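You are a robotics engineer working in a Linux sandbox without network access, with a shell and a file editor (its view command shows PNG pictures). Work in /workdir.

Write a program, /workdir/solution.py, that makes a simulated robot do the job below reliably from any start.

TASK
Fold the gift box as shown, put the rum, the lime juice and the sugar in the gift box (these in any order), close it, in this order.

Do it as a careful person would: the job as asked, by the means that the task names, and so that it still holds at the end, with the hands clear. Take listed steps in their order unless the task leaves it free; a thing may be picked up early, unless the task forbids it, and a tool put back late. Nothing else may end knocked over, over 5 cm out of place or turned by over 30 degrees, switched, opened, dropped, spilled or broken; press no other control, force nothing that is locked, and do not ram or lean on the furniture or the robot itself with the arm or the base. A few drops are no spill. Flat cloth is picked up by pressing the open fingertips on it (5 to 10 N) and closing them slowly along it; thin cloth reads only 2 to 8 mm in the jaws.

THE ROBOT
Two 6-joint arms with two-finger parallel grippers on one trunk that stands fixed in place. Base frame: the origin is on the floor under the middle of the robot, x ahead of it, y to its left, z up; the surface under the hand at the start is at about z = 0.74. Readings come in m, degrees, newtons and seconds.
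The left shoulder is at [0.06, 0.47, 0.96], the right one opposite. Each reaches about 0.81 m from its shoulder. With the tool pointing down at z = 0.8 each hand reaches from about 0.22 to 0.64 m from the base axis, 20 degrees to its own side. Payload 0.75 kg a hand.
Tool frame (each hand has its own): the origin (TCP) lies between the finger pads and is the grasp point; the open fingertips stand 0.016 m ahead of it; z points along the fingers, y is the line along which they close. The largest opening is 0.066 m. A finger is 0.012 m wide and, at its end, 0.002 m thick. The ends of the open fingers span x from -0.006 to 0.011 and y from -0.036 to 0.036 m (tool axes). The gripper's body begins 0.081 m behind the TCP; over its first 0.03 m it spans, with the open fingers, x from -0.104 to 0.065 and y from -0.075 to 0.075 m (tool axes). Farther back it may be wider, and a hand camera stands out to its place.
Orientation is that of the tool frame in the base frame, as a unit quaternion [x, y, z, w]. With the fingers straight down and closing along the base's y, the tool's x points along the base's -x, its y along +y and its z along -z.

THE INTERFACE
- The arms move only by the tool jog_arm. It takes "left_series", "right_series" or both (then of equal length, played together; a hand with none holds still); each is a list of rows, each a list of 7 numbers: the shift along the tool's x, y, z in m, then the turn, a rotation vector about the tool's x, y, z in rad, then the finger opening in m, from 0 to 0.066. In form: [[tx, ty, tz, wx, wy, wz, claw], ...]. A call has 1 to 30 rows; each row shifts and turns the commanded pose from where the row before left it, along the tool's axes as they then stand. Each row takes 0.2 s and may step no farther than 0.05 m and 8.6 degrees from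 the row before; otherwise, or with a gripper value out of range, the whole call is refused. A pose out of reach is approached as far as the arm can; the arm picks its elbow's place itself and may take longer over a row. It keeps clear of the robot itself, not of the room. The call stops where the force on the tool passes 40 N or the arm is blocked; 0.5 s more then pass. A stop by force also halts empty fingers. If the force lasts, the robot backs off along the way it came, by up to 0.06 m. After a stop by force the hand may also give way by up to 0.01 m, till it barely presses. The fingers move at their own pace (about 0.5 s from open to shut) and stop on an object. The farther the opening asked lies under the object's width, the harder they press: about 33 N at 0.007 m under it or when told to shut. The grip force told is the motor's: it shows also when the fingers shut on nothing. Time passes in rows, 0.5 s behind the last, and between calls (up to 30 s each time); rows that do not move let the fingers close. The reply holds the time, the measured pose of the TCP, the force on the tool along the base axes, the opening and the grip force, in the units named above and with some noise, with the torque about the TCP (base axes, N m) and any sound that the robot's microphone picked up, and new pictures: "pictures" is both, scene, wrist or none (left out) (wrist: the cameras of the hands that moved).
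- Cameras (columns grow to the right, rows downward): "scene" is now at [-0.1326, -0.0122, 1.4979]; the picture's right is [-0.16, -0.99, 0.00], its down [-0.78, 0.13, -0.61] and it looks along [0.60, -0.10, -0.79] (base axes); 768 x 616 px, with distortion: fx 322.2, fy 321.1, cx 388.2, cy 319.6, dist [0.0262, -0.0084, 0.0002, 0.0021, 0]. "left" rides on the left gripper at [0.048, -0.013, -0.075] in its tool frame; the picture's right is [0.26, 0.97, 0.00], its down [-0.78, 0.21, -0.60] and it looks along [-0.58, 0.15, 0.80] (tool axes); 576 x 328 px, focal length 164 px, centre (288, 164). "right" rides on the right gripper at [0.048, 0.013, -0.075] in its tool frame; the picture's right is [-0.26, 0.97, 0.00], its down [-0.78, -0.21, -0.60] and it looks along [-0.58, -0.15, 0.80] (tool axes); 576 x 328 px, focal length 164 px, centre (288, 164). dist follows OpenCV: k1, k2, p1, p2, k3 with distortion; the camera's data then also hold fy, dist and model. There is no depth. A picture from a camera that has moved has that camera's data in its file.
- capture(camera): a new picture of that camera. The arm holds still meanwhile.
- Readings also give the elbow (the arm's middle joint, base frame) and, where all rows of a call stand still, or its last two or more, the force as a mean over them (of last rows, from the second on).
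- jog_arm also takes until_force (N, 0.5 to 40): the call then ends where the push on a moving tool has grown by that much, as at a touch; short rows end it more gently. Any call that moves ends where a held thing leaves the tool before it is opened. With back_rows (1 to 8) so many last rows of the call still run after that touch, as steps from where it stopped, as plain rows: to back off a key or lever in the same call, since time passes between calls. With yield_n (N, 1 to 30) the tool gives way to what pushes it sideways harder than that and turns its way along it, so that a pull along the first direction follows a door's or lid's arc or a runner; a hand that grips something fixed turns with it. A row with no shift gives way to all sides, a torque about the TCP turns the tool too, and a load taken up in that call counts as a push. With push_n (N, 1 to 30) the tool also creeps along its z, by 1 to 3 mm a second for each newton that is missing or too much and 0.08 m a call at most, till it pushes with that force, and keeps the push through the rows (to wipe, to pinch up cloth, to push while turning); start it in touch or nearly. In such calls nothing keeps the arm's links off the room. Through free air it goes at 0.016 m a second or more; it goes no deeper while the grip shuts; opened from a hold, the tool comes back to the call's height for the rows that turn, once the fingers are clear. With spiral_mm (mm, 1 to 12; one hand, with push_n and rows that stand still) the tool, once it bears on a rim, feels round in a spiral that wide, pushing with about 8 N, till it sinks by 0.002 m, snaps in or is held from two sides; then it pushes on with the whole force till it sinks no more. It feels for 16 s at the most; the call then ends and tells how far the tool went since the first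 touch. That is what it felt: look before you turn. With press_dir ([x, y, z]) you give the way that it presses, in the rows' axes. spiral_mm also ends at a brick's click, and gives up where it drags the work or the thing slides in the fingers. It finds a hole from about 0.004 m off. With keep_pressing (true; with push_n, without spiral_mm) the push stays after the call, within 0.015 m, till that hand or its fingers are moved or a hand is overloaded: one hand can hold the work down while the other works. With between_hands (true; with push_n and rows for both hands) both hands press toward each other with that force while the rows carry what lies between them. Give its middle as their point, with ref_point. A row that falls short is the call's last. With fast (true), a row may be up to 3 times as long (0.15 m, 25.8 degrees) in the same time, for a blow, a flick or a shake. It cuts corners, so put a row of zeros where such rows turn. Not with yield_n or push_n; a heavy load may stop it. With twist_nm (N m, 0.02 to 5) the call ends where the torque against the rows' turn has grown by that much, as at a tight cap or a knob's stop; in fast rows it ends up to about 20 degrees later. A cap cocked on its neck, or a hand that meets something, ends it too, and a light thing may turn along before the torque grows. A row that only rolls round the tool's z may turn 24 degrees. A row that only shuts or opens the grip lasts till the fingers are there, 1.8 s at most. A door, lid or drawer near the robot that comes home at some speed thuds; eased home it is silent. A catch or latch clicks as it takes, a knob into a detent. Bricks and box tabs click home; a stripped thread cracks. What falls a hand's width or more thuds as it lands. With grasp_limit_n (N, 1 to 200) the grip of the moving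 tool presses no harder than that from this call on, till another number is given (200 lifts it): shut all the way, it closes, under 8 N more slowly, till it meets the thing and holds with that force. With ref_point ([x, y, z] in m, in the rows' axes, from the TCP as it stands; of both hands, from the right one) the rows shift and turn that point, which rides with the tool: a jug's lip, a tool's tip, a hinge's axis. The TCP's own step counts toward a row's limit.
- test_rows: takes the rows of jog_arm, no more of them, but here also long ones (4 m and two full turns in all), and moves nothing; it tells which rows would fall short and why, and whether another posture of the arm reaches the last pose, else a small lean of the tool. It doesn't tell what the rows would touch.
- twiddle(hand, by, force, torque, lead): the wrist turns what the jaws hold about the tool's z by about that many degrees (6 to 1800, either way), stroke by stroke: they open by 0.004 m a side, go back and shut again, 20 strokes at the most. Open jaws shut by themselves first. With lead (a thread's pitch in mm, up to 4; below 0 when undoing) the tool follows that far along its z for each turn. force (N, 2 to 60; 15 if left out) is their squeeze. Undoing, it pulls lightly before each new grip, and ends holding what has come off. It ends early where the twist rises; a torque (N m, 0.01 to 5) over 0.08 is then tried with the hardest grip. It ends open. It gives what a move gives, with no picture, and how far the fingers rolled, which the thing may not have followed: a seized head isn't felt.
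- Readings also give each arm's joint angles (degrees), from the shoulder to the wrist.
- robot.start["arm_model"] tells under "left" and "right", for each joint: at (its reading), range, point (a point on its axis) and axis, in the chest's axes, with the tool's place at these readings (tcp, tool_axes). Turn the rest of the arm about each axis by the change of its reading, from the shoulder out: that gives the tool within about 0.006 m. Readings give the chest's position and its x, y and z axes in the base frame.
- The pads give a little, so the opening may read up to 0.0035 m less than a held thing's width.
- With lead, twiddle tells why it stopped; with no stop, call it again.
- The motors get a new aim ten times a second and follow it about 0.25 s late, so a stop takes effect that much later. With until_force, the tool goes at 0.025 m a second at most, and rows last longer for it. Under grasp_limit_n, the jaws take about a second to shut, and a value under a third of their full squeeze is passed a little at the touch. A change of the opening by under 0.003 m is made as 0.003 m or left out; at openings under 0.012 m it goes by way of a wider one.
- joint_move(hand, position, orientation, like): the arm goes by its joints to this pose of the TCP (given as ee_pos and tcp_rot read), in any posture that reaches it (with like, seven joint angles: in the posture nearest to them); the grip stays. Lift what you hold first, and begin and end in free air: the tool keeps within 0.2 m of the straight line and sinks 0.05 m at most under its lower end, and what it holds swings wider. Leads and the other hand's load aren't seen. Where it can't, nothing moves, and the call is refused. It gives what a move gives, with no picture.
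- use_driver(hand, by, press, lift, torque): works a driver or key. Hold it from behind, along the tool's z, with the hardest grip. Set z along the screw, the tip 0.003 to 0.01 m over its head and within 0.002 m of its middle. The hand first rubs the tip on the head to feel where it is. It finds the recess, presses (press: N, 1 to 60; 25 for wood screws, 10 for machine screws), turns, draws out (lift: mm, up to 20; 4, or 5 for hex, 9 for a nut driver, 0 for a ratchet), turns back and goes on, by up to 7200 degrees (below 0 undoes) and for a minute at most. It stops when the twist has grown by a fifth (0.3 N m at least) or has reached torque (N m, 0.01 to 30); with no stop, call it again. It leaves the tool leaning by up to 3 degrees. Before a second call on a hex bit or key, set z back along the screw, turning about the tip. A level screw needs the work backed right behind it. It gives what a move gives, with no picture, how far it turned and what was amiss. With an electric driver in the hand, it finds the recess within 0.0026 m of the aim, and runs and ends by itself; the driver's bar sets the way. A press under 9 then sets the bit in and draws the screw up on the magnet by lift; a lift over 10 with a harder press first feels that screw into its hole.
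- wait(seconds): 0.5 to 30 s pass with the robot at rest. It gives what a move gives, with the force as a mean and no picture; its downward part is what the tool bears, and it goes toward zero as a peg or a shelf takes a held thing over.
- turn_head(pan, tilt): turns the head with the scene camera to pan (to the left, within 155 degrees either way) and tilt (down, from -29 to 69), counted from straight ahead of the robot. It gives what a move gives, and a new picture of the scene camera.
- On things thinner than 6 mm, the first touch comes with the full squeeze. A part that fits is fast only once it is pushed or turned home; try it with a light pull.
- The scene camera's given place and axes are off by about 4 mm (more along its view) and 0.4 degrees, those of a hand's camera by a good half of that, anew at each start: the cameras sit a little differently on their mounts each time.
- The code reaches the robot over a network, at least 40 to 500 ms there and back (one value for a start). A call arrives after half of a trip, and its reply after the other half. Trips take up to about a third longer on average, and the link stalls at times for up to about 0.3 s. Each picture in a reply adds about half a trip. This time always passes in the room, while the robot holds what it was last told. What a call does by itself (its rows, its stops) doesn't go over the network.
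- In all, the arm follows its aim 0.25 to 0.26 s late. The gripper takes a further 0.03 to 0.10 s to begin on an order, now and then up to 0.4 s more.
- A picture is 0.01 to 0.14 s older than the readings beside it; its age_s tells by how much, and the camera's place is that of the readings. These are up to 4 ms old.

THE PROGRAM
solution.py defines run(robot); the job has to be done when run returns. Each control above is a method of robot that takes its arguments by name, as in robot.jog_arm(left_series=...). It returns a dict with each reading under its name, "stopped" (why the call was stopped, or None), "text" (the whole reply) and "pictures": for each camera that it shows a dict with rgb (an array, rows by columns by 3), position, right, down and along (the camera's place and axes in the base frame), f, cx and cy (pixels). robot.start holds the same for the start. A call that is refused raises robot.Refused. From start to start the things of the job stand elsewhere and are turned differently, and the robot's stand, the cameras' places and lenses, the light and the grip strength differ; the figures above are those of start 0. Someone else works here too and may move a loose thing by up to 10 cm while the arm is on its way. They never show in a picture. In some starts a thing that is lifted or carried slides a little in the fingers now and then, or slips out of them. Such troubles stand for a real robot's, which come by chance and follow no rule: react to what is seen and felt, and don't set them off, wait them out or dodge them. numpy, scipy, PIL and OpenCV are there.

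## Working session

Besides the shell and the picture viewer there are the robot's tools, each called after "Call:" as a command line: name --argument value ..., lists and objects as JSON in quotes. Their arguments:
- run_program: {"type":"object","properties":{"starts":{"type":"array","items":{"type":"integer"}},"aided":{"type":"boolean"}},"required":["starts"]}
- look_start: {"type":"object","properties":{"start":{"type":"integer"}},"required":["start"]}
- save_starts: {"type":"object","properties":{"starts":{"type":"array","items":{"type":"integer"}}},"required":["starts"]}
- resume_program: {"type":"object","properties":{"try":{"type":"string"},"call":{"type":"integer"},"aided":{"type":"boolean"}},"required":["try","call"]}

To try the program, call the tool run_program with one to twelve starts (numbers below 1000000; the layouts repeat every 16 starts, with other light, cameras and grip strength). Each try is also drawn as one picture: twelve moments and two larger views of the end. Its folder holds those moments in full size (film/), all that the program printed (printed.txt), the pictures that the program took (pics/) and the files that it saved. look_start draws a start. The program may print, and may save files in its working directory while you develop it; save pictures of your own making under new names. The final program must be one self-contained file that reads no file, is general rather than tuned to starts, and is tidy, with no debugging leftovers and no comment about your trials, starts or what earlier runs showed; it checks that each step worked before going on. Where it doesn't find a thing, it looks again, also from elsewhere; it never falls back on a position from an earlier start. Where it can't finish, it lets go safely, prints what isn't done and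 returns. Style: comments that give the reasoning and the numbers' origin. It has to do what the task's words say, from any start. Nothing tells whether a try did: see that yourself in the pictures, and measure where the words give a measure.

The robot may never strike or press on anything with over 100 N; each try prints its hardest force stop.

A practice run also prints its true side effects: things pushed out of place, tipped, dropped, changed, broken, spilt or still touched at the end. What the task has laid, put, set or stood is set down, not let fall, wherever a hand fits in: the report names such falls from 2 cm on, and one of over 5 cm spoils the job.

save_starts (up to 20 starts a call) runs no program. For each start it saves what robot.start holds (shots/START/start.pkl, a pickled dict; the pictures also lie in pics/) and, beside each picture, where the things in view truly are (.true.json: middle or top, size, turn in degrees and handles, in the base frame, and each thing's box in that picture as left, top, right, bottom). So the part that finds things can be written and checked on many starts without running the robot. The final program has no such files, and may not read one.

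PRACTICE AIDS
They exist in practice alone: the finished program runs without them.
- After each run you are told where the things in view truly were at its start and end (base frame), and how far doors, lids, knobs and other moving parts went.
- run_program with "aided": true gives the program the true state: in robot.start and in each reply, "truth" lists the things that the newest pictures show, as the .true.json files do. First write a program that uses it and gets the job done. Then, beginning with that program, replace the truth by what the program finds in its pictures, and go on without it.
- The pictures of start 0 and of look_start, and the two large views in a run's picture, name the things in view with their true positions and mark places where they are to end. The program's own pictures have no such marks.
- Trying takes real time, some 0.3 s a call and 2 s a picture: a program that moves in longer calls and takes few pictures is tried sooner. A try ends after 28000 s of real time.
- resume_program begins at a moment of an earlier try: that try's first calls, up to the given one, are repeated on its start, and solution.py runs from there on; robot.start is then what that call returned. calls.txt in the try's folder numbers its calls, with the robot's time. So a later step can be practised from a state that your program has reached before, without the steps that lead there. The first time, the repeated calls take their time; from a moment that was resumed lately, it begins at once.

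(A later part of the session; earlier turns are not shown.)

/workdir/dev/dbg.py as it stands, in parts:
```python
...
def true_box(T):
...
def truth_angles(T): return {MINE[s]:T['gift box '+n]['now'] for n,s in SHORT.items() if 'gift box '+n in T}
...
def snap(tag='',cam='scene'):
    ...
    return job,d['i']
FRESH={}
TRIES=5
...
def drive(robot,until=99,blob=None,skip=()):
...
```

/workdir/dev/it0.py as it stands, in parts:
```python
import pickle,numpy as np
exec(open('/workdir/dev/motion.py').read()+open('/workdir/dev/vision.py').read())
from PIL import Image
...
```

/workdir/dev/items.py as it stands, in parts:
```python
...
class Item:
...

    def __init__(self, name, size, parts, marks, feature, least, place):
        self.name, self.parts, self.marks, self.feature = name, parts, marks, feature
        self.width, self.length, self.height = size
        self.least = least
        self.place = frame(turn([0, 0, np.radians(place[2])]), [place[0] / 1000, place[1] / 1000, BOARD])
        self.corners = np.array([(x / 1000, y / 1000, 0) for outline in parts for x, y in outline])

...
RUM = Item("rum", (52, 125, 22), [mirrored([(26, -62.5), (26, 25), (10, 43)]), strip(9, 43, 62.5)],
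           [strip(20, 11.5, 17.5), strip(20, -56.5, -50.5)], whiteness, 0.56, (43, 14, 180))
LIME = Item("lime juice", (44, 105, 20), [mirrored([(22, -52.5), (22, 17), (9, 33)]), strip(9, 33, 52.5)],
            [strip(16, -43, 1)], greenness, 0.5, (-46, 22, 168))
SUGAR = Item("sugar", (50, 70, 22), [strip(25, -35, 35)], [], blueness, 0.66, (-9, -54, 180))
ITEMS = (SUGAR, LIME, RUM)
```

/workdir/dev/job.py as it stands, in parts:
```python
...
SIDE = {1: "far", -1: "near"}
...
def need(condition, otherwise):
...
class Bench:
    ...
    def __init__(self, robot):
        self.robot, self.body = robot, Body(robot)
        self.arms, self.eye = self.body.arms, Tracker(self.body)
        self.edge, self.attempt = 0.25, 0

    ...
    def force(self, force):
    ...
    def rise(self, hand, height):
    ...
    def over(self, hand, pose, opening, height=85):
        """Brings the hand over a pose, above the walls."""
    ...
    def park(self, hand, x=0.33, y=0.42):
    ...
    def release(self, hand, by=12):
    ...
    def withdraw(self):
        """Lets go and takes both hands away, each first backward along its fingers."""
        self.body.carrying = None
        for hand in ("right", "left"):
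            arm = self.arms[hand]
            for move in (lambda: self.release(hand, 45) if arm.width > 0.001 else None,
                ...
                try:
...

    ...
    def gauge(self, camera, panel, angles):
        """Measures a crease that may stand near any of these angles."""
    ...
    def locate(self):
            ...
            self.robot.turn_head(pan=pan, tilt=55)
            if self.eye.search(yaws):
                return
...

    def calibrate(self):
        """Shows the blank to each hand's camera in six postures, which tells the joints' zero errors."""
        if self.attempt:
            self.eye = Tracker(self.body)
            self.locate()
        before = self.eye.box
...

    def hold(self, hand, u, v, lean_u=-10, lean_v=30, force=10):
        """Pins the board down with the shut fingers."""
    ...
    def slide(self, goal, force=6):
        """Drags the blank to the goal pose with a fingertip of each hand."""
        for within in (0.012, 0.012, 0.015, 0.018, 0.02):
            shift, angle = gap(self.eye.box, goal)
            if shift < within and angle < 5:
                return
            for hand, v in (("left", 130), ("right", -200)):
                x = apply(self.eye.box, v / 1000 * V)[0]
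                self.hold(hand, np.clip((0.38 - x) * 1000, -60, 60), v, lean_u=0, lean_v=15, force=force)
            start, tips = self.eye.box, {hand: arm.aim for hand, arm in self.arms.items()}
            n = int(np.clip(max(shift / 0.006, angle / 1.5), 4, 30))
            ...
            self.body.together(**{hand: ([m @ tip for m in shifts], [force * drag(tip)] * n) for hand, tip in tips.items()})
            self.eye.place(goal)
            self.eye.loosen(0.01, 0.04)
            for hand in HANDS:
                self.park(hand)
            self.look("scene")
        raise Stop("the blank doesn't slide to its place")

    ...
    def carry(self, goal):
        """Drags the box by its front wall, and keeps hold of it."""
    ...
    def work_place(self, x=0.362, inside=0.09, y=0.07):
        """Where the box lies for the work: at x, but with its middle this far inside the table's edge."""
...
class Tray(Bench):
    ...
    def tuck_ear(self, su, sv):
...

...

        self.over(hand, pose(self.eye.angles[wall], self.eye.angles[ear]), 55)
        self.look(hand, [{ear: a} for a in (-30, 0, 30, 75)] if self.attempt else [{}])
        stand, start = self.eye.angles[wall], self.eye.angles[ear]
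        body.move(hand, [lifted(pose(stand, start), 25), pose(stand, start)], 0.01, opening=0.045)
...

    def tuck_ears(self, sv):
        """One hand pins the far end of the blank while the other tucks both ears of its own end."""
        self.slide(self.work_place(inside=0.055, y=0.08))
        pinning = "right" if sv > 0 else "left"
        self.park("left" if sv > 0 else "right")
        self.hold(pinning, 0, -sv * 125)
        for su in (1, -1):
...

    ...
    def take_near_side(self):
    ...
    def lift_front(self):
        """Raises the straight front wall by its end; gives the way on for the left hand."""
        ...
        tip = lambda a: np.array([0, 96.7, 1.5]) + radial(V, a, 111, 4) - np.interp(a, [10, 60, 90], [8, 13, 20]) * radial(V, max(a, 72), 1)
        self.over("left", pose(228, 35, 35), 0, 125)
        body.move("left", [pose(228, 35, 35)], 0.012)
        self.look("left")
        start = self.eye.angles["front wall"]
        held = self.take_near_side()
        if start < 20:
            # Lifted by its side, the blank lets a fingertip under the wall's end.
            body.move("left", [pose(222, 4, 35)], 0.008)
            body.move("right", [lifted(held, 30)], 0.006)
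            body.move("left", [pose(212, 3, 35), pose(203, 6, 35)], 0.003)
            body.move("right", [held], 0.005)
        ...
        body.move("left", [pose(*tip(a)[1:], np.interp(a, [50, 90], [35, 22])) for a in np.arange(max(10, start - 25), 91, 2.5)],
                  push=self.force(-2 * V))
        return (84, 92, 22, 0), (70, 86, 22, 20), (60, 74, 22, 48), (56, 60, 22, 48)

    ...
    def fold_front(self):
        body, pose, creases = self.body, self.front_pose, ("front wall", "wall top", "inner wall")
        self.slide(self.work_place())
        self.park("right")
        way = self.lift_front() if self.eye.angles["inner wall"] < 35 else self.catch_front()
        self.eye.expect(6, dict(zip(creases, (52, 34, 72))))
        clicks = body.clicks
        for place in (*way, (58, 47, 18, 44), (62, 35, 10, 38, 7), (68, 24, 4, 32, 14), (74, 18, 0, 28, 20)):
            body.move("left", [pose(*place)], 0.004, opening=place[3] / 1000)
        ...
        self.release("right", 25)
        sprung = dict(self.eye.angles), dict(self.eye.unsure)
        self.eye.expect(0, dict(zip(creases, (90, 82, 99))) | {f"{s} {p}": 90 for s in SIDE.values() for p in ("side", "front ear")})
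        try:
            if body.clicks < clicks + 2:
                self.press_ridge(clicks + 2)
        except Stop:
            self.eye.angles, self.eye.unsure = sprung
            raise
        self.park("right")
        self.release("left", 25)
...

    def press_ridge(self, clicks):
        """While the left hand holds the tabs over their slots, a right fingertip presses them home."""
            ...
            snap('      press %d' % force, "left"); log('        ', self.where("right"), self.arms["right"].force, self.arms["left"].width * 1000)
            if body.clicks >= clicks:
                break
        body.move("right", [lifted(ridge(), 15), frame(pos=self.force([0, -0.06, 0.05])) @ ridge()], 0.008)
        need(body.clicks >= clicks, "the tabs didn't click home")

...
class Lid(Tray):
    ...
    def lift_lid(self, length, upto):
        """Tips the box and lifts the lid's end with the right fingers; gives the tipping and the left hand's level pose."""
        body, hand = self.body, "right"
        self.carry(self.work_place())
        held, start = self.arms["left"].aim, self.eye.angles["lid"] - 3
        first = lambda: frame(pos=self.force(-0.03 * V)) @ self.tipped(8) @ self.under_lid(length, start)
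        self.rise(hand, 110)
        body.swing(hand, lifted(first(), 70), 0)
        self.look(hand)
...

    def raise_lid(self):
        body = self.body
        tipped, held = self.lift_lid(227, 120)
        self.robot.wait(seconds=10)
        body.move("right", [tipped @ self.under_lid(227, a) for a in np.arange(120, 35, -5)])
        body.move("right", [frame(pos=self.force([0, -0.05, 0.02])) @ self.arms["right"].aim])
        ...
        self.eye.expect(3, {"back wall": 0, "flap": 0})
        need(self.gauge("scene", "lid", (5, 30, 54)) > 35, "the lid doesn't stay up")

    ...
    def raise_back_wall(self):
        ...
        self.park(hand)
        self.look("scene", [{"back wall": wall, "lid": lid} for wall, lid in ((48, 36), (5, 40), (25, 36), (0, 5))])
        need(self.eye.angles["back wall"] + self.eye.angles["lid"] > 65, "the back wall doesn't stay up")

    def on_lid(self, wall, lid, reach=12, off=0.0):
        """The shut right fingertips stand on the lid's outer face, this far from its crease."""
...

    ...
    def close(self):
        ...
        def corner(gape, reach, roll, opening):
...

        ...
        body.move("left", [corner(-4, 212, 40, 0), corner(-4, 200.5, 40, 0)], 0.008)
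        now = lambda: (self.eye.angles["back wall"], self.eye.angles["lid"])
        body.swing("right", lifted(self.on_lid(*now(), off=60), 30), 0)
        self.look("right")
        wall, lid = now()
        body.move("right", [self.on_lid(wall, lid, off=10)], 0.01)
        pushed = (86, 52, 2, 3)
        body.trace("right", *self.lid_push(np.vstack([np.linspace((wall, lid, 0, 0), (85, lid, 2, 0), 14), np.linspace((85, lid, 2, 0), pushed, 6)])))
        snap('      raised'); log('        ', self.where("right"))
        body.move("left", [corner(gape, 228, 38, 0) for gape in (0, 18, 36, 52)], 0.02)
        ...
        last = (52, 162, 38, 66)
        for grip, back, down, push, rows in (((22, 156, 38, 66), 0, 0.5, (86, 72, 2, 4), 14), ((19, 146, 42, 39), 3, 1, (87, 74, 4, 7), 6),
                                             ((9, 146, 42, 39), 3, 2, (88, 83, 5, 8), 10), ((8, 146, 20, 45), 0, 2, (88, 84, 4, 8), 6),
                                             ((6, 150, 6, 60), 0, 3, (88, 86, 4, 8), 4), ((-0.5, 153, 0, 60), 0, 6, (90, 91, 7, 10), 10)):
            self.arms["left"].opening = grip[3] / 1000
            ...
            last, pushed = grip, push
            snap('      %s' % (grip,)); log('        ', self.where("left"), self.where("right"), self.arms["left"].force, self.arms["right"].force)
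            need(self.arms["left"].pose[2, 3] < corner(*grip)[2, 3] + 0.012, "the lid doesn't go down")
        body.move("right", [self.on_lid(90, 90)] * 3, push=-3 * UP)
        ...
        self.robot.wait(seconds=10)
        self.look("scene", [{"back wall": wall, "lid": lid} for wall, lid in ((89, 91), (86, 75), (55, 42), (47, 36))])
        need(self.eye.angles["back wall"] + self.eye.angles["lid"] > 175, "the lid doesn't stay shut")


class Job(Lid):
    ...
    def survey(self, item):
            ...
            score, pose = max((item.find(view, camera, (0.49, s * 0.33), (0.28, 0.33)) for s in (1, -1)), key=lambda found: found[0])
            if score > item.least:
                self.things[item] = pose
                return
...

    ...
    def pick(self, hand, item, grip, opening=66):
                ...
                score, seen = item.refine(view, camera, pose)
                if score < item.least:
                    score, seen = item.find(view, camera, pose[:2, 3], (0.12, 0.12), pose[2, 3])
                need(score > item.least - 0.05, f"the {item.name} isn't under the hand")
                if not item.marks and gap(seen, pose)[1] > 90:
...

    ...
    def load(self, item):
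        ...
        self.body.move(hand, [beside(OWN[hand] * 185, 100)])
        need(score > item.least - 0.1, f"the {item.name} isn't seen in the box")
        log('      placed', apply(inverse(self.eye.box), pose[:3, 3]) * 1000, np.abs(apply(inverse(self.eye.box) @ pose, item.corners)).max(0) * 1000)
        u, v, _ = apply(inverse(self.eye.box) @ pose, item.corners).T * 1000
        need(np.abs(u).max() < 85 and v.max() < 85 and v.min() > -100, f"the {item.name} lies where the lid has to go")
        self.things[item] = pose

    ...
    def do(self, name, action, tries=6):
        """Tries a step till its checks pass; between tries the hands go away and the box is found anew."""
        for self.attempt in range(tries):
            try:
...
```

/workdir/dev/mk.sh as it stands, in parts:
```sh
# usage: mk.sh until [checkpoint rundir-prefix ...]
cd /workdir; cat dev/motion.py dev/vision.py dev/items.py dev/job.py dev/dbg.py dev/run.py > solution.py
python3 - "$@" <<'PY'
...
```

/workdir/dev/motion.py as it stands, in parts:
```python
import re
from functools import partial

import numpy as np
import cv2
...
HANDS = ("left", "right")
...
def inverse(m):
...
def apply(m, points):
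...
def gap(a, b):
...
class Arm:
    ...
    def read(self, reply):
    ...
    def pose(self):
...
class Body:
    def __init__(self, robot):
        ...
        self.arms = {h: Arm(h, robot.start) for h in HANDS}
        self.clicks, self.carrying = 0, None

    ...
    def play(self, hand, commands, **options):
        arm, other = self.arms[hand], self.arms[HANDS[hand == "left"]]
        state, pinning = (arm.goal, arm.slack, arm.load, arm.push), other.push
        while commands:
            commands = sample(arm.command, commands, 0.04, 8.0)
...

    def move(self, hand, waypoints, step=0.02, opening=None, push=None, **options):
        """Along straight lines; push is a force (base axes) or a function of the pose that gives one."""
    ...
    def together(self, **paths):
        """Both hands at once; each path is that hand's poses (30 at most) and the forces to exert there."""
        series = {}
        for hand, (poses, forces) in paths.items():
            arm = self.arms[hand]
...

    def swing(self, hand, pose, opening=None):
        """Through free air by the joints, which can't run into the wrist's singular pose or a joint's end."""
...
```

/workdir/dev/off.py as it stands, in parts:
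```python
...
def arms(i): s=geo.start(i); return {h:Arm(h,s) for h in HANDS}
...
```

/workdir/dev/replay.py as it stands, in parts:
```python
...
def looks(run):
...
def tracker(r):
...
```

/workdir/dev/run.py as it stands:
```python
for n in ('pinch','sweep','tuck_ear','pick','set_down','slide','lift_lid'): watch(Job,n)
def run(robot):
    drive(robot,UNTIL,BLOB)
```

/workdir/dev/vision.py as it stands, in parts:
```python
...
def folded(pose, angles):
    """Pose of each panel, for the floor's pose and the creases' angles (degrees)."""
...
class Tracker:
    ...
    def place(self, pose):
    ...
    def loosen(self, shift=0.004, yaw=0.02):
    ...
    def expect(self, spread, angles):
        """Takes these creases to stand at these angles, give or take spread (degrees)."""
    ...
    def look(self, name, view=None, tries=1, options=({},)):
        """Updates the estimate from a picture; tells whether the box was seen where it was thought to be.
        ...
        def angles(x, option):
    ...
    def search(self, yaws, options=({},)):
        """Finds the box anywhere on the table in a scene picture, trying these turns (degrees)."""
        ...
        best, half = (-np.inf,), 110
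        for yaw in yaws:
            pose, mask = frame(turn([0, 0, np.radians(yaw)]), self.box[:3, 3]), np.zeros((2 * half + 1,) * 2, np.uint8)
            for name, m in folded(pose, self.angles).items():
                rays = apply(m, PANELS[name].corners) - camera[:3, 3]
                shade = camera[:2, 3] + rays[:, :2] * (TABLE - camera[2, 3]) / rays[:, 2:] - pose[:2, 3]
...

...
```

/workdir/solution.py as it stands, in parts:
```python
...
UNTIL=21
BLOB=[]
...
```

View /tmp/b.png

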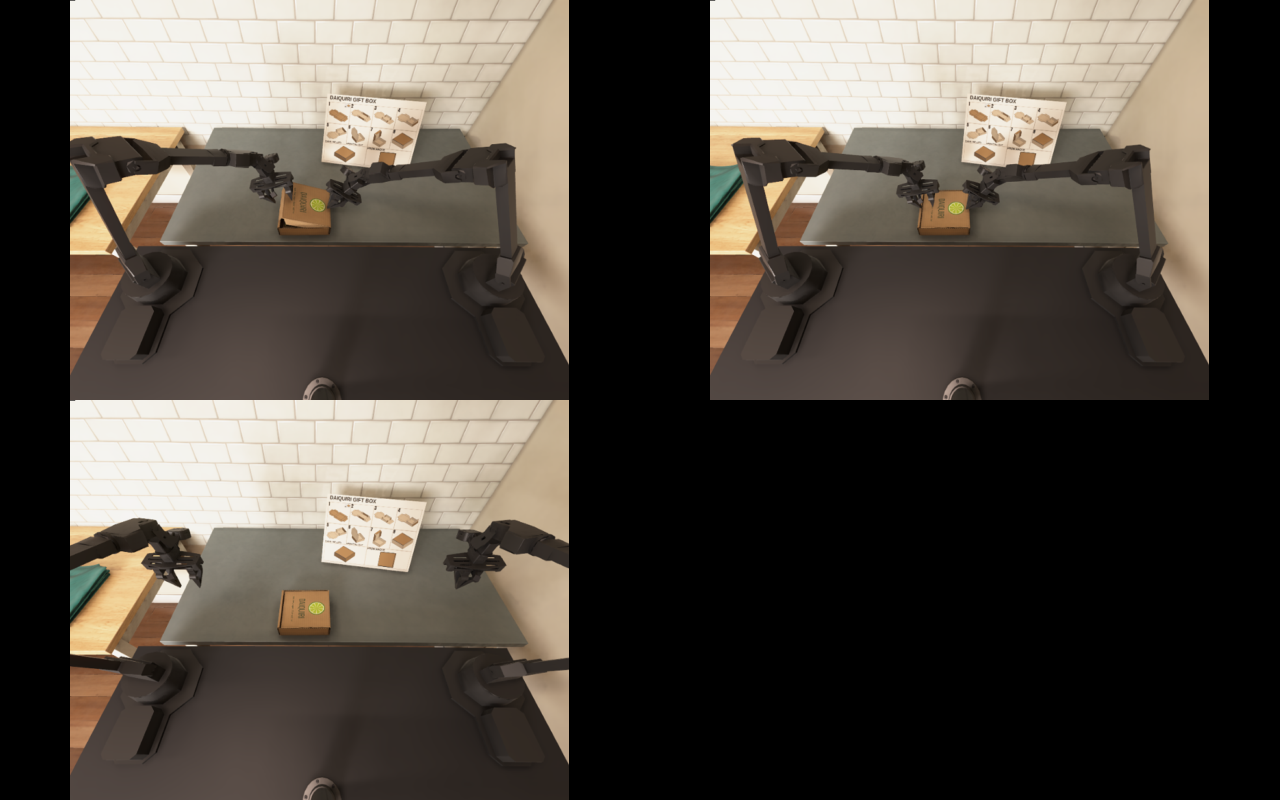

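```bash
cd /workdir; cp dev/job.py dev/job_v094.py; python3 - <<'E'
import re
def sub(f,a,b,n=1):
    s=open(f).read(); assert s.count(a)>=1,(f,a); assert n==0 or s.count(a)==n,(f,a,s.count(a)); open(f,'w').write(s.replace(a,b))
J,M,Vi,I='dev/job.py','dev/motion.py','dev/vision.py','dev/items.py'
# which hand moved last
sub(M,'self.clicks, self.carrying = 0, None','self.clicks, self.carrying, self.last = 0, None, "left"')
sub(M,'state, pinning = (arm.goal, arm.slack, arm.load, arm.push), other.push\n','state, pinning, self.last = (arm.goal, arm.slack, arm.load, arm.push), other.push, hand\n')
sub(M,'        series = {}\n','        series, self.last = {}, "left"\n')
sub(J,'''        """Lets go and takes both hands away, each first backward along its fingers."""
        self.body.carrying = None
        for hand in ("right", "left"):''','''        """Lets go and takes both hands away, each first backward along its fingers; the one that holds the box goes last."""
        self.body.carrying = None
        for hand in sorted(HANDS, key=lambda hand: hand != self.body.last):''')
# hypotheses for finding the box anew
sub(Vi,'''        for yaw in yaws:
            pose, mask''','''        for yaw, option in product(yaws, options):
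            pose, mask''')
sub(Vi,'for name, m in folded(pose, self.angles).items():\n                rays','for name, m in folded(pose, self.angles | option).items():\n                rays')
sub(M,'from functools import partial\n','from functools import partial\nfrom itertools import product\n')
sub(J,'self.edge, self.attempt = 0.25, 0','self.edge, self.attempt, self.states = 0.25, 0, [{}]')
sub(J,'if self.eye.search(yaws):','if self.eye.search(yaws, self.states):')
sub(J,'''        for self.attempt in range(tries):''','''        self.states = [{}]
        for self.attempt in range(tries):''')
sub(J,'''        if self.attempt:
            self.look("scene", [standing, *({wall: angle} | dict.fromkeys(ears, 0) for angle in (10, 55))])
''','''        self.states = [standing, *({wall: angle} | dict.fromkeys(ears, 0) for angle in (10, 55))]
''')
# slide
sub(J,'''        for within in (0.012, 0.012, 0.015, 0.018, 0.02):
            shift, angle = gap(self.eye.box, goal)
            if shift < within and angle < 5:
                return
            for hand, v in (("left", 130), ("right", -200)):
                x = apply(self.eye.box, v / 1000 * V)[0]
                self.hold(hand, np.clip((0.38 - x) * 1000, -60, 60), v, lean_u=0, lean_v=15, force=force)
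''','''        for within in (10, 10, 12, 15, 18, 20):
            for hand in HANDS:
                self.park(hand)
            self.eye.loosen(0.01, 0.05)
            self.look("scene")
            shift, angle = gap(self.eye.box, goal)
            if shift < within / 1000 and angle < 0.4 * within:
                return
            flat = self.eye.angles["front wall"] < 20
            for hand, v, lean in (("left", 130, 15) if flat else ("left", 10, 0), ("right", -200, 15)):
                x = apply(self.eye.box, v / 1000 * V)[0]
                self.hold(hand, np.clip((0.38 - x) * 1000, -60, 60), v, lean_u=0, lean_v=lean, force=force)
''')
sub(J,'''            self.eye.place(goal)
            self.eye.loosen(0.01, 0.04)
            for hand in HANDS:
                self.park(hand)
            self.look("scene")
        raise''','''            self.eye.place(goal)
        raise''')
sub(J,'self.slide(self.work_place(inside=0.055, y=0.08))','self.slide(self.work_place(0.37, 0.07, 0.078))')
sub(J,'''        pinning = "right" if sv > 0 else "left"
        self.park("left" if sv > 0 else "right")
        self.hold(pinning, 0, -sv * 125)''','''        self.hold("right" if sv > 0 else "left", 0, -sv * 125)''')
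sub(J,'if self.attempt else [{}])\n        stand, start','if self.attempt and self.eye.angles[ear] > 0 else [{}])\n        stand, start')
# front wall
sub(J,'''        self.over("left", pose(228, 35, 35), 0, 125)
        body.move("left", [pose(228, 35, 35)], 0.012)
        self.look("left")
        start = self.eye.angles["front wall"]
        held = self.take_near_side()
''','''        held = self.take_near_side()
        self.over("left", pose(228, 35, 35), 0, 125)
        body.move("left", [pose(228, 35, 35)], 0.012)
        self.look("left")
        start = self.eye.angles["front wall"]
''')
sub(J,'push=self.force(-2 * V))\n        return (84, 92, 22, 0), (70, 86, 22, 20), (60, 74, 22, 48), (56, 60, 22, 48)','push=self.force(-2.5 * V))\n        return (84, 92, 22, 0), (70, 86, 22, 20), (60, 74, 22, 58), (56, 60, 22, 56)')
sub(J,'(58, 47, 18, 44)','(58, 47, 18, 46)')
sub(J,'''        self.slide(self.work_place())
        self.park("right")
        way =''','''        self.states = [dict(zip(creases, angles)) for angles in ((5, 5, 0), (50, 0, 0), (50, 35, 3), (50, 55, 38), (52, 34, 72), (90, 76, 103))]
        self.slide(self.work_place())
        way =''')
sub(J,'''        sprung = dict(self.eye.angles), dict(self.eye.unsure)
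        self.eye.expect(0, dict(zip(creases, (90, 82, 99))) | {f"{s} {p}": 90 for s in SIDE.values() for p in ("side", "front ear")})
        try:
            if body.clicks < clicks + 2:
                self.press_ridge(clicks + 2)
        except Stop:
            self.eye.angles, self.eye.unsure = sprung
            raise
''','''        self.eye.expect(0, dict(zip(creases, (90, 82, 99))) | {f"{s} {p}": 90 for s in SIDE.values() for p in ("side", "front ear")})
        if body.clicks < clicks + 2:
            self.press_ridge(clicks + 2)
''')
sub(J,'''        body = self.body
        tipped, held = self.lift_lid(227, 120)''','''        body, self.states = self.body, [{"lid": angle} for angle in (5, 30, 54)]
        tipped, held = self.lift_lid(227, 120)''')
sub(J,'''        need(self.gauge("scene", "lid", (5, 30, 54)) > 35, "the lid doesn't stay up")''','''        self.look("scene", self.states)
        need(self.eye.angles["lid"] > 35, "the lid doesn't stay up")''')
sub(J,'''        body, hand = self.body, "right"
        self.park(hand)
        self.eye.expect(4, {"lid": 5})
''','''        body, hand = self.body, "right"
        self.states = [{"back wall": wall, "lid": lid} for wall, lid in ((48, 36), (5, 40), (25, 36), (0, 5))]
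        self.park(hand)
        if not self.attempt:
            self.eye.expect(4, {"lid": 5})
''')
sub(J,'''        self.look("scene", [{"back wall": wall, "lid": lid} for wall, lid in ((48, 36), (5, 40), (25, 36), (0, 5))])''','''        self.look("scene", self.states)''')
sub(J,'''        body = self.body
        self.carry(self.work_place())
        self.release("left", 30)''','''        body = self.body
        self.states = [{"back wall": wall, "lid": lid} for wall, lid in ((89, 91), (86, 75), (55, 42), (47, 36))]
        self.carry(self.work_place())
        self.release("left", 30)''')
sub(J,'''        self.look("scene", [{"back wall": wall, "lid": lid} for wall, lid in ((89, 91), (86, 75), (55, 42), (47, 36))])''','''        self.look("scene", self.states)''')
sub(J,'''(((22, 156, 38, 66), 0, 0.5, (86, 72, 2, 4), 14), ((19, 146, 42, 39), 3, 1, (87, 74, 4, 7), 6),
                                             ((9, 146, 42, 39), 3, 2, (88, 83, 5, 8), 10), ((8, 146, 20, 45), 0, 2, (88, 84, 4, 8), 6),
                                             ((6, 150, 6, 60), 0, 3, (88, 86, 4, 8), 4), ((-0.5, 153, 0, 60), 0, 6, (90, 91, 7, 10), 10)):''',
'''(((24, 156, 38, 66), 0, 0.5, (86, 70, 2, 3), 14), ((21, 146, 42, 39), 3, 1, (86, 72, 2.5, 3), 6),
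                                             ((9.5, 146, 42, 39), 3, 2, (87, 82, 3, 3), 10), ((8.5, 146, 20, 45), 0, 2, (87, 83, 3, 3), 6),
                                             ((6, 150, 6, 60), 0, 3, (88, 85, 3, 3), 4), ((-0.5, 153, 0, 60), 0, 6, (90, 91, 6, 8), 10)):''')
sub(J,'''            snap('      %s' % (grip,)); log''','''            snap('      %s' % (grip,)); snap('        ', "left"); log''')
sub(J,'''            need(self.arms["left"].pose[2, 3] < corner(*grip)[2, 3] + 0.012, "the lid doesn't go down")''','''            left = self.arms["left"]
            need(left.pose[2, 3] < corner(*grip)[2, 3] + 0.012 and left.force[2] < 14 + 3 * down, "the lid doesn't go down")''')
sub(J,'def on_lid(self, wall, lid, reach=12, off=0.0)','def on_lid(self, wall, lid, reach=10, off=0.0)')
# items
sub(I,'feature, least, place):','feature, scores, place):')
sub(I,'self.least = least','self.least, self.sure = scores')
sub(I,'whiteness, 0.56,','whiteness, (0.48, 0.56),'); sub(I,'greenness, 0.5,','greenness, (0.41, 0.5),'); sub(I,'blueness, 0.66,','blueness, (0.45, 0.66),')
sub(J,'if score > item.least:\n                self.things','if score > item.sure:\n                self.things')
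sub(J,'if score < item.least:','if score < item.sure:')
sub(J,'score > item.least - 0.05','score > item.least'); sub(J,'score > item.least - 0.1','score > item.least')
sub(J,'v.min() > -100','v.min() > -104')
sub('dev/run.py','drive(robot,UNTIL,BLOB)',"drive(robot,UNTIL,BLOB if robot.start['time']>5 else None)")
sub('dev/dbg.py',"FRESH={}","FRESH={'states':[{}]}")
E
grep -n "def gauge" -A4 dev/job.py; grep -n "gauge" dev/job.py; sed -n 1,80p dev/dry.py | head -90
```

```text
123:    def gauge(self, camera, panel, angles):
124-        """Measures a crease that may stand near any of these angles."""
125-        self.look(camera, [{panel: angle} for angle in angles])
126-        return self.eye.angles[panel]
127-
123:    def gauge(self, camera, panel, angles):
569:        need(self.gauge("right", wing, (74, 94)) > 85, "the wing doesn't stay upright")
"""kinematic dry run: prints reach margins and clearances of each step"""
import sys,pickle,json,glob,numpy as np
exec(''.join(open('/workdir/dev/%s.py'%n).read() for n in ('motion','vision','items','job')))
OFF=sum(len(open('/workdir/dev/%s.py'%n).read().split('\n'))-1 for n in ('motion','vision','items'))
from scipy.spatial import cKDTree
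log=snap=lambda *a:None
_need=need
def need(c,m):
    if 'edge slipped' not in m: _need(c,m)
np.set_printoptions(precision=1,suppress=True,linewidth=200)
def boxpts(x,y,z,n=4): return np.array(np.meshgrid(np.linspace(*x,n),np.linspace(*y,n),np.linspace(*z,n))).reshape(3,-1).T
HANDPTS=np.vstack([boxpts((-22,22),(-75,75),(-120,-81),6),boxpts((35,60),(-25,25),(-100,-72)),boxpts((-108,-50),(-30,30),(-135,-81)),boxpts((-28,28),(-28,28),(-230,-120),5)])/1000-[0,0,TIP]
class Dry:
    class Refused(Exception): pass
    def __init__(s,i): s.start=pickle.load(open('/workdir/shots/%d/start.pkl'%i,'rb')); s.stat={}
    def wait(s,**k): pass
    def turn_head(s,**k): pass
def truth(i):
    T={}
    for f in glob.glob('/workdir/shots/%d/pics/*.true.json'%i):
        t=json.load(open(f)); T.update({x['name']:x for x in (t['things'] if isinstance(t,dict) else t)})
    return T
def dry(i=9,edge=None):
    j=Job(Dry(i)); T=truth(i); t=T['gift box']; j.eye.place(spot(*t['centre'][:2],t['yaw']-180)); b=j.body; st=j.robot.stat
    j.edge=edge or (0.296 if i==2 else 0.23); j.things={it:spot(*T[it.name]['centre'][:2],T[it.name]['yaw']) for it in ITEMS}; j.shifts=[]
    W={}
    def low(k,v):
        if v<st.get(k,9e9):
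            st[k]=v; f=sys._getframe(); names=[]
            while f: 
                if f.f_code.co_filename=='<string>' and f.f_code.co_name not in ('move','trace','swing','<lambda>','<listcomp>'): names.append('%s:%d'%(f.f_code.co_name,f.f_lineno-OFF))
                f=f.f_back
            W[k]='/'.join(names[:2])
    def visit(hand,q):
        arm=b.arms[hand]; arm.q=q; pose=arm.forward(q)[0]; P=apply(pose,HANDPTS)
        o=b.arms['right' if hand=='left' else 'left']; O=apply(o.pose,HANDPTS)
        low('hands',1000*cKDTree(O).query(P)[0].min()); low('table',1000*(P[:,2].min()-TABLE))
        low('plate',1000*np.maximum(P[:,0]-.175,P[:,2]-.838).min()); low('-card',-1000*(P[:,0]-.58*(P[:,2]-TABLE)).max())
        low('straight',np.degrees(q[2])); low('J5',abs(np.degrees(q[4]))); low('limit',np.degrees(np.minimum(q-arm.limits[:,0],arm.limits[:,1]-q).min()))
        if j.eye.angles['back wall']>20 and j.check_lid:
            F=folded(j.eye.box,j.eye.angles); L=np.vstack([apply(F[n],PANELS[n].rim[::2,0]) for n in ('lid','flap','far wing','near wing')]+[apply(F['lid'],boxpts((-.087,.087),(-.33,-.15),(0,0),10))])
            pts=arm.forward(q)[2]; fore=pts[2]+np.linspace(0,1,20)[:,None]*(pts[4]-pts[2])
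            low('lid',1000*min(cKDTree(L).query(P)[0].min(),cKDTree(L).query(fore)[0].min()-0.04))
    j.check_lid=True
    for h,arm in b.arms.items():
        def lead(path,forces,arm=arm,h=h):
            for q in path: visit(h,q)
            arm.goal=path[-1]; return [arm.forward(q)[0] for q in path]
        arm.lead=lead; arm.learn=lambda m:None
    def play(hand,commands,**k): b.arms[hand].command=commands[-1]; b.arms[hand].width=0.059 if k.get('grasp_limit_n')==15 else b.arms[hand].opening; b.clicks+=1
    b.play=play
    def look(name,view=None,tries=1,options=({},)):
        if len(options)>1:
            k=list(options[0])
            j.eye.angles.update(options[0] if len(k)>1 else options[1] if k[0].endswith('ear') else options[-1])
        return True
    j.eye.look=look; j.eye.capture=lambda n:None; j.eye.camera=lambda *a:None; j.survey=lambda it:[j.park(h) for h in HANDS]
    j.holds=lambda hand,a,c:(a,c) not in ((-1,1),) or b.arms[hand].opening==0
    Item.refine=lambda self,v,c,pose:(0.9,pose); b.anchor=lambda h:None; sw=j.sweep; j.sweep=lambda *a:sw(*a)+5
    b.together=lambda **paths:[b.trace(h,[p[0][k]],[p[1][k]]) for k in range(len(paths['left'][0])) for h,p in paths.items()]
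    sh=j.shift
    def shift(it): sh(it); j.shifts.append(it.name[0])
    j.shift=shift
    for h in HANDS: j.park(h)
    def do(name,f,quiet=False):
        st.clear()
        try: f(); r=''
        except Stop as e: r=str(e)
        if not quiet or r: print('%-26s'%name,' '.join('%s %.0f'%kv+('[%s]'%W[kv[0]] if kv[1]<{'hands':20,'table':5,'plate':5,'limit':22,'straight':20,'J5':12,'lid':10}.get(kv[0],-999) else '') for kv in st.items()),r)
        return dict(st)
    j.dry=do
    return j
if __name__=='__main__':
    for i in map(int,sys.argv[1:]):
        j=dry(i); print('start',i)
        for name,f in j.steps()[2:]: j.dry(name,f)
        print(j.shifts)
```

```bash
cd /workdir; cat > /tmp/sub.py <<'E'
def sub(f,a,b,n=1):
    s=open(f).read(); assert s.count(a)>=1,(f,a); assert n==0 or s.count(a)==n,(f,a,s.count(a)); open(f,'w').write(s.replace(a,b))
J,M,Vi,I='/workdir/dev/job.py','/workdir/dev/motion.py','/workdir/dev/vision.py','/workdir/dev/items.py'
E
python3 - <<'E'
exec(open('/tmp/sub.py').read())
sub(J,'''        way = self.lift_front() if''','''        if self.eye.angles["front wall"] < 75:
            body.clicks = 0
        way = self.lift_front() if''')
sub(J,'''        clicks = body.clicks
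''','')
sub(J,'''        if body.clicks < clicks + 2:
            self.press_ridge(clicks + 2)
''','''        if body.clicks < 2:
            self.press_ridge()
''')
sub(J,'def press_ridge(self, clicks):','def press_ridge(self):')
sub(J,'if body.clicks >= clicks:','if body.clicks >= 2:')
sub(J,'need(body.clicks >= clicks, "the tabs','need(body.clicks >= (2 if self.attempt < 2 else 1), "the tabs')
sub(J,'''        self.carry(self.work_place())
        self.release("left", 30)
        self.rise("left", 90)
''','''        now = lambda: (self.eye.angles["back wall"], self.eye.angles["lid"])
        if sum(now()) > 175:
            return
        if sum(now()) < 130:
            self.carry(self.work_place())
            self.release("left", 30)
            self.rise("left", 90)
''')
sub(J,'''        now = lambda: (self.eye.angles["back wall"], self.eye.angles["lid"])
        body.swing("right"''','''        body.swing("right"''')
sub(J,'''need(self.eye.angles["back wall"] + self.eye.angles["lid"] > 175, "the lid doesn't stay shut")''','''need(sum(now()) > 175, "the lid doesn't stay shut")''')
sub(J,'''    def gauge(self, camera, panel, angles):
        """Measures a crease that may stand near any of these angles."""
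        self.look(camera, [{panel: angle} for angle in angles])
        return self.eye.angles[panel]

''','')
sub(J,'''        need(self.gauge("right", wing, (74, 94)) > 85, "the wing''','''        self.look("right", [{wing: 74}, {wing: 94}])
        need(self.eye.angles[wing] > 85, "the wing''')
E
python3 dev/dry.py 9 2>&1 | cut -c1-200
cat > /tmp/st.py <<'E'
import sys,time; sys.argv=sys.argv[:1]
exec(open('/workdir/dev/replay.py').read())
creases=("front wall","wall top","inner wall")
states=[dict(zip(creases, angles)) for angles in ((5, 5, 0), (50, 0, 0), (50, 35, 3), (50, 55, 38), (52, 34, 72), (90, 76, 103))]
for run,ns in (('094_start13',(358,374,390,459)),('094_start0',(361,)),('094_start14',(382,)),('094_start1',None)):
  d='/workdir/runs/'+run; L=pickle.load(open(d+'/looks.pkl','rb'))
  pics=sorted(glob.glob(d+'/pics/*.png'),key=lambda f:int(f.split('/')[-1].split('_')[0]))
  calls=[int(l.split()[0]) for l in open(d+'/calls.txt') if 'capture' in l or 'turn_head' in l]; n=min(len(pics),len(calls)); F=dict(zip(calls[-n:],pics[-n:]))
  for r in L:
    if r['name']=='scene' and (r['n'] in ns if ns else r['tries']==4 and r['n']>100):
        r['file']=F[r['n']]; t,view=tracker(r); t.capture=lambda n:view; t0=time.time()
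        ok=t.search(np.arange(-48,49,4),states); e=inverse(true_box(r['T']))@t.box
        _print(run,r['n'],t.last,e[:2,3]*1000,[(round(t.angles[c]),round(truth_angles(r['T']).get(c,-99))) for c in creases],'%.1fs'%(time.time()-t0))
E
python3 /tmp/st.py
```

```text
start 9
clear the table            hands 631 table 97 plate 48 -card -332 straight 121 J5 25 limit 38 
fold the near side         hands 61 table 29 plate 15 -card -485 straight 76 J5 31 limit 20[hold:161/fold_side:306] 
fold the far side          hands 35 table 29 plate 92 -card -522 straight 64 J5 20 limit 17[touch:230/pinch:238] 
tuck the front ears        hands 111 table 48 plate 27 -card -485 straight 76 J5 17 limit 16[tuck_ear:339/tuck_ears:349] 
tuck the back ears         hands 111 table 48 plate 27 -card -471 straight 38 J5 19 limit 8[tuck_ear:337/tuck_ears:349] 
fold the front wall        hands 57 table 39 plate 22 -card -467 straight 71 J5 22 limit 26 
crease the far back ear    hands 59 table 87 plate 127 -card -487 straight 63 J5 38 limit 18[flatten_ear:461] 
crease the near back ear   hands 56 table 87 plate 52 -card -407 straight 91 J5 24 limit 34 
raise the lid              hands 125 table 67 plate 74 -card -419 straight 72 J5 32 limit 37 
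fold the far wing          hands 197 table 150 plate 126 -card -529 straight 64 J5 32 limit 27 
fold the near wing         hands 242 table 157 plate 59 -card -346 straight 82 J5 15 limit 33 
fold the flap              hands 221 table 93 plate 127 -card -406 straight 102 J5 39 limit 38 
crease the far wing        hands 242 table 88 plate 135 -card -470 straight 78 J5 36 limit 32 
crease the near wing       hands 229 table 88 plate 17 -card -374 straight 100 J5 18 limit 44 
raise the back wall        hands 132 table 43 plate 83 -card -432 straight 95 J5 28 limit 33 
turn the box               hands 281 table 102 plate 17 -card -402 straight 64 J5 46 limit 20[carry:201/turn_box:794] lid -11[carry:201/turn_box:794] 
put in the sugar           hands 306 table 91 plate 31 -card -401 straight 59 J5 19 limit 17[set_down:727/load:830] lid 26 
put in the lime juice      hands 335 table 89 plate 28 -card -690 straight 32 J5 39 limit 6[pick:705/load:819] lid 58 
put in the rum             hands 300 table 82 plate 38 -card -690 straight 35 J5 38 limit 7[pick:705/shift:772] lid 72 
close the box              hands 79 table 44 plate 17 -card -426 straight 66 J5 31 limit 20[take_front:192/carry:198] lid 1[close:637] 
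['s', 'r']
094_start13 358 ('scene', 366, 380, 2.0, True) [ 0.9 -2.2] [(49, 51), (35, 33), (2, 2)] 1.9s
094_start13 374 ('scene', 375, 383, 2.1, True) [ 1.  -1.8] [(41, 42), (33, 33), (2, 1)] 1.9s
094_start13 390 ('scene', 355, 372, 2.4, True) [ 0.5 -1.6] [(17, 16), (15, 25), (9, -1)] 1.7s
094_start13 459 ('scene', 360, 370, 1.0, True) [ 1.1 -1.7] [(11, 11), (8, 12), (2, -1)] 1.9s
094_start0 361 ('scene', 378, 383, 1.4, True) [ 3.1 -1.2] [(49, 51), (37, 36), (4, 4)] 1.8s
094_start14 382 ('scene', 374, 374, 1.2, True) [-6.2 -0.5] [(1, 0), (3, 1), (-1, 1)] 1.8s
094_start1 361 ('scene', 336, 382, 0.4, True) [1.7 1.2] [(49, 51), (34, 26), (3, 10)] 1.8s
094_start1 462 ('scene', 316, 369, 0.9, True) [2.3 0.5] [(11, 11), (9, 8), (3, 6)] 1.8s
```

```bash
cd /workdir; sh dev/mk.sh 21; echo "TRIES=4" >> solution.py
```

```text
(no output)
```

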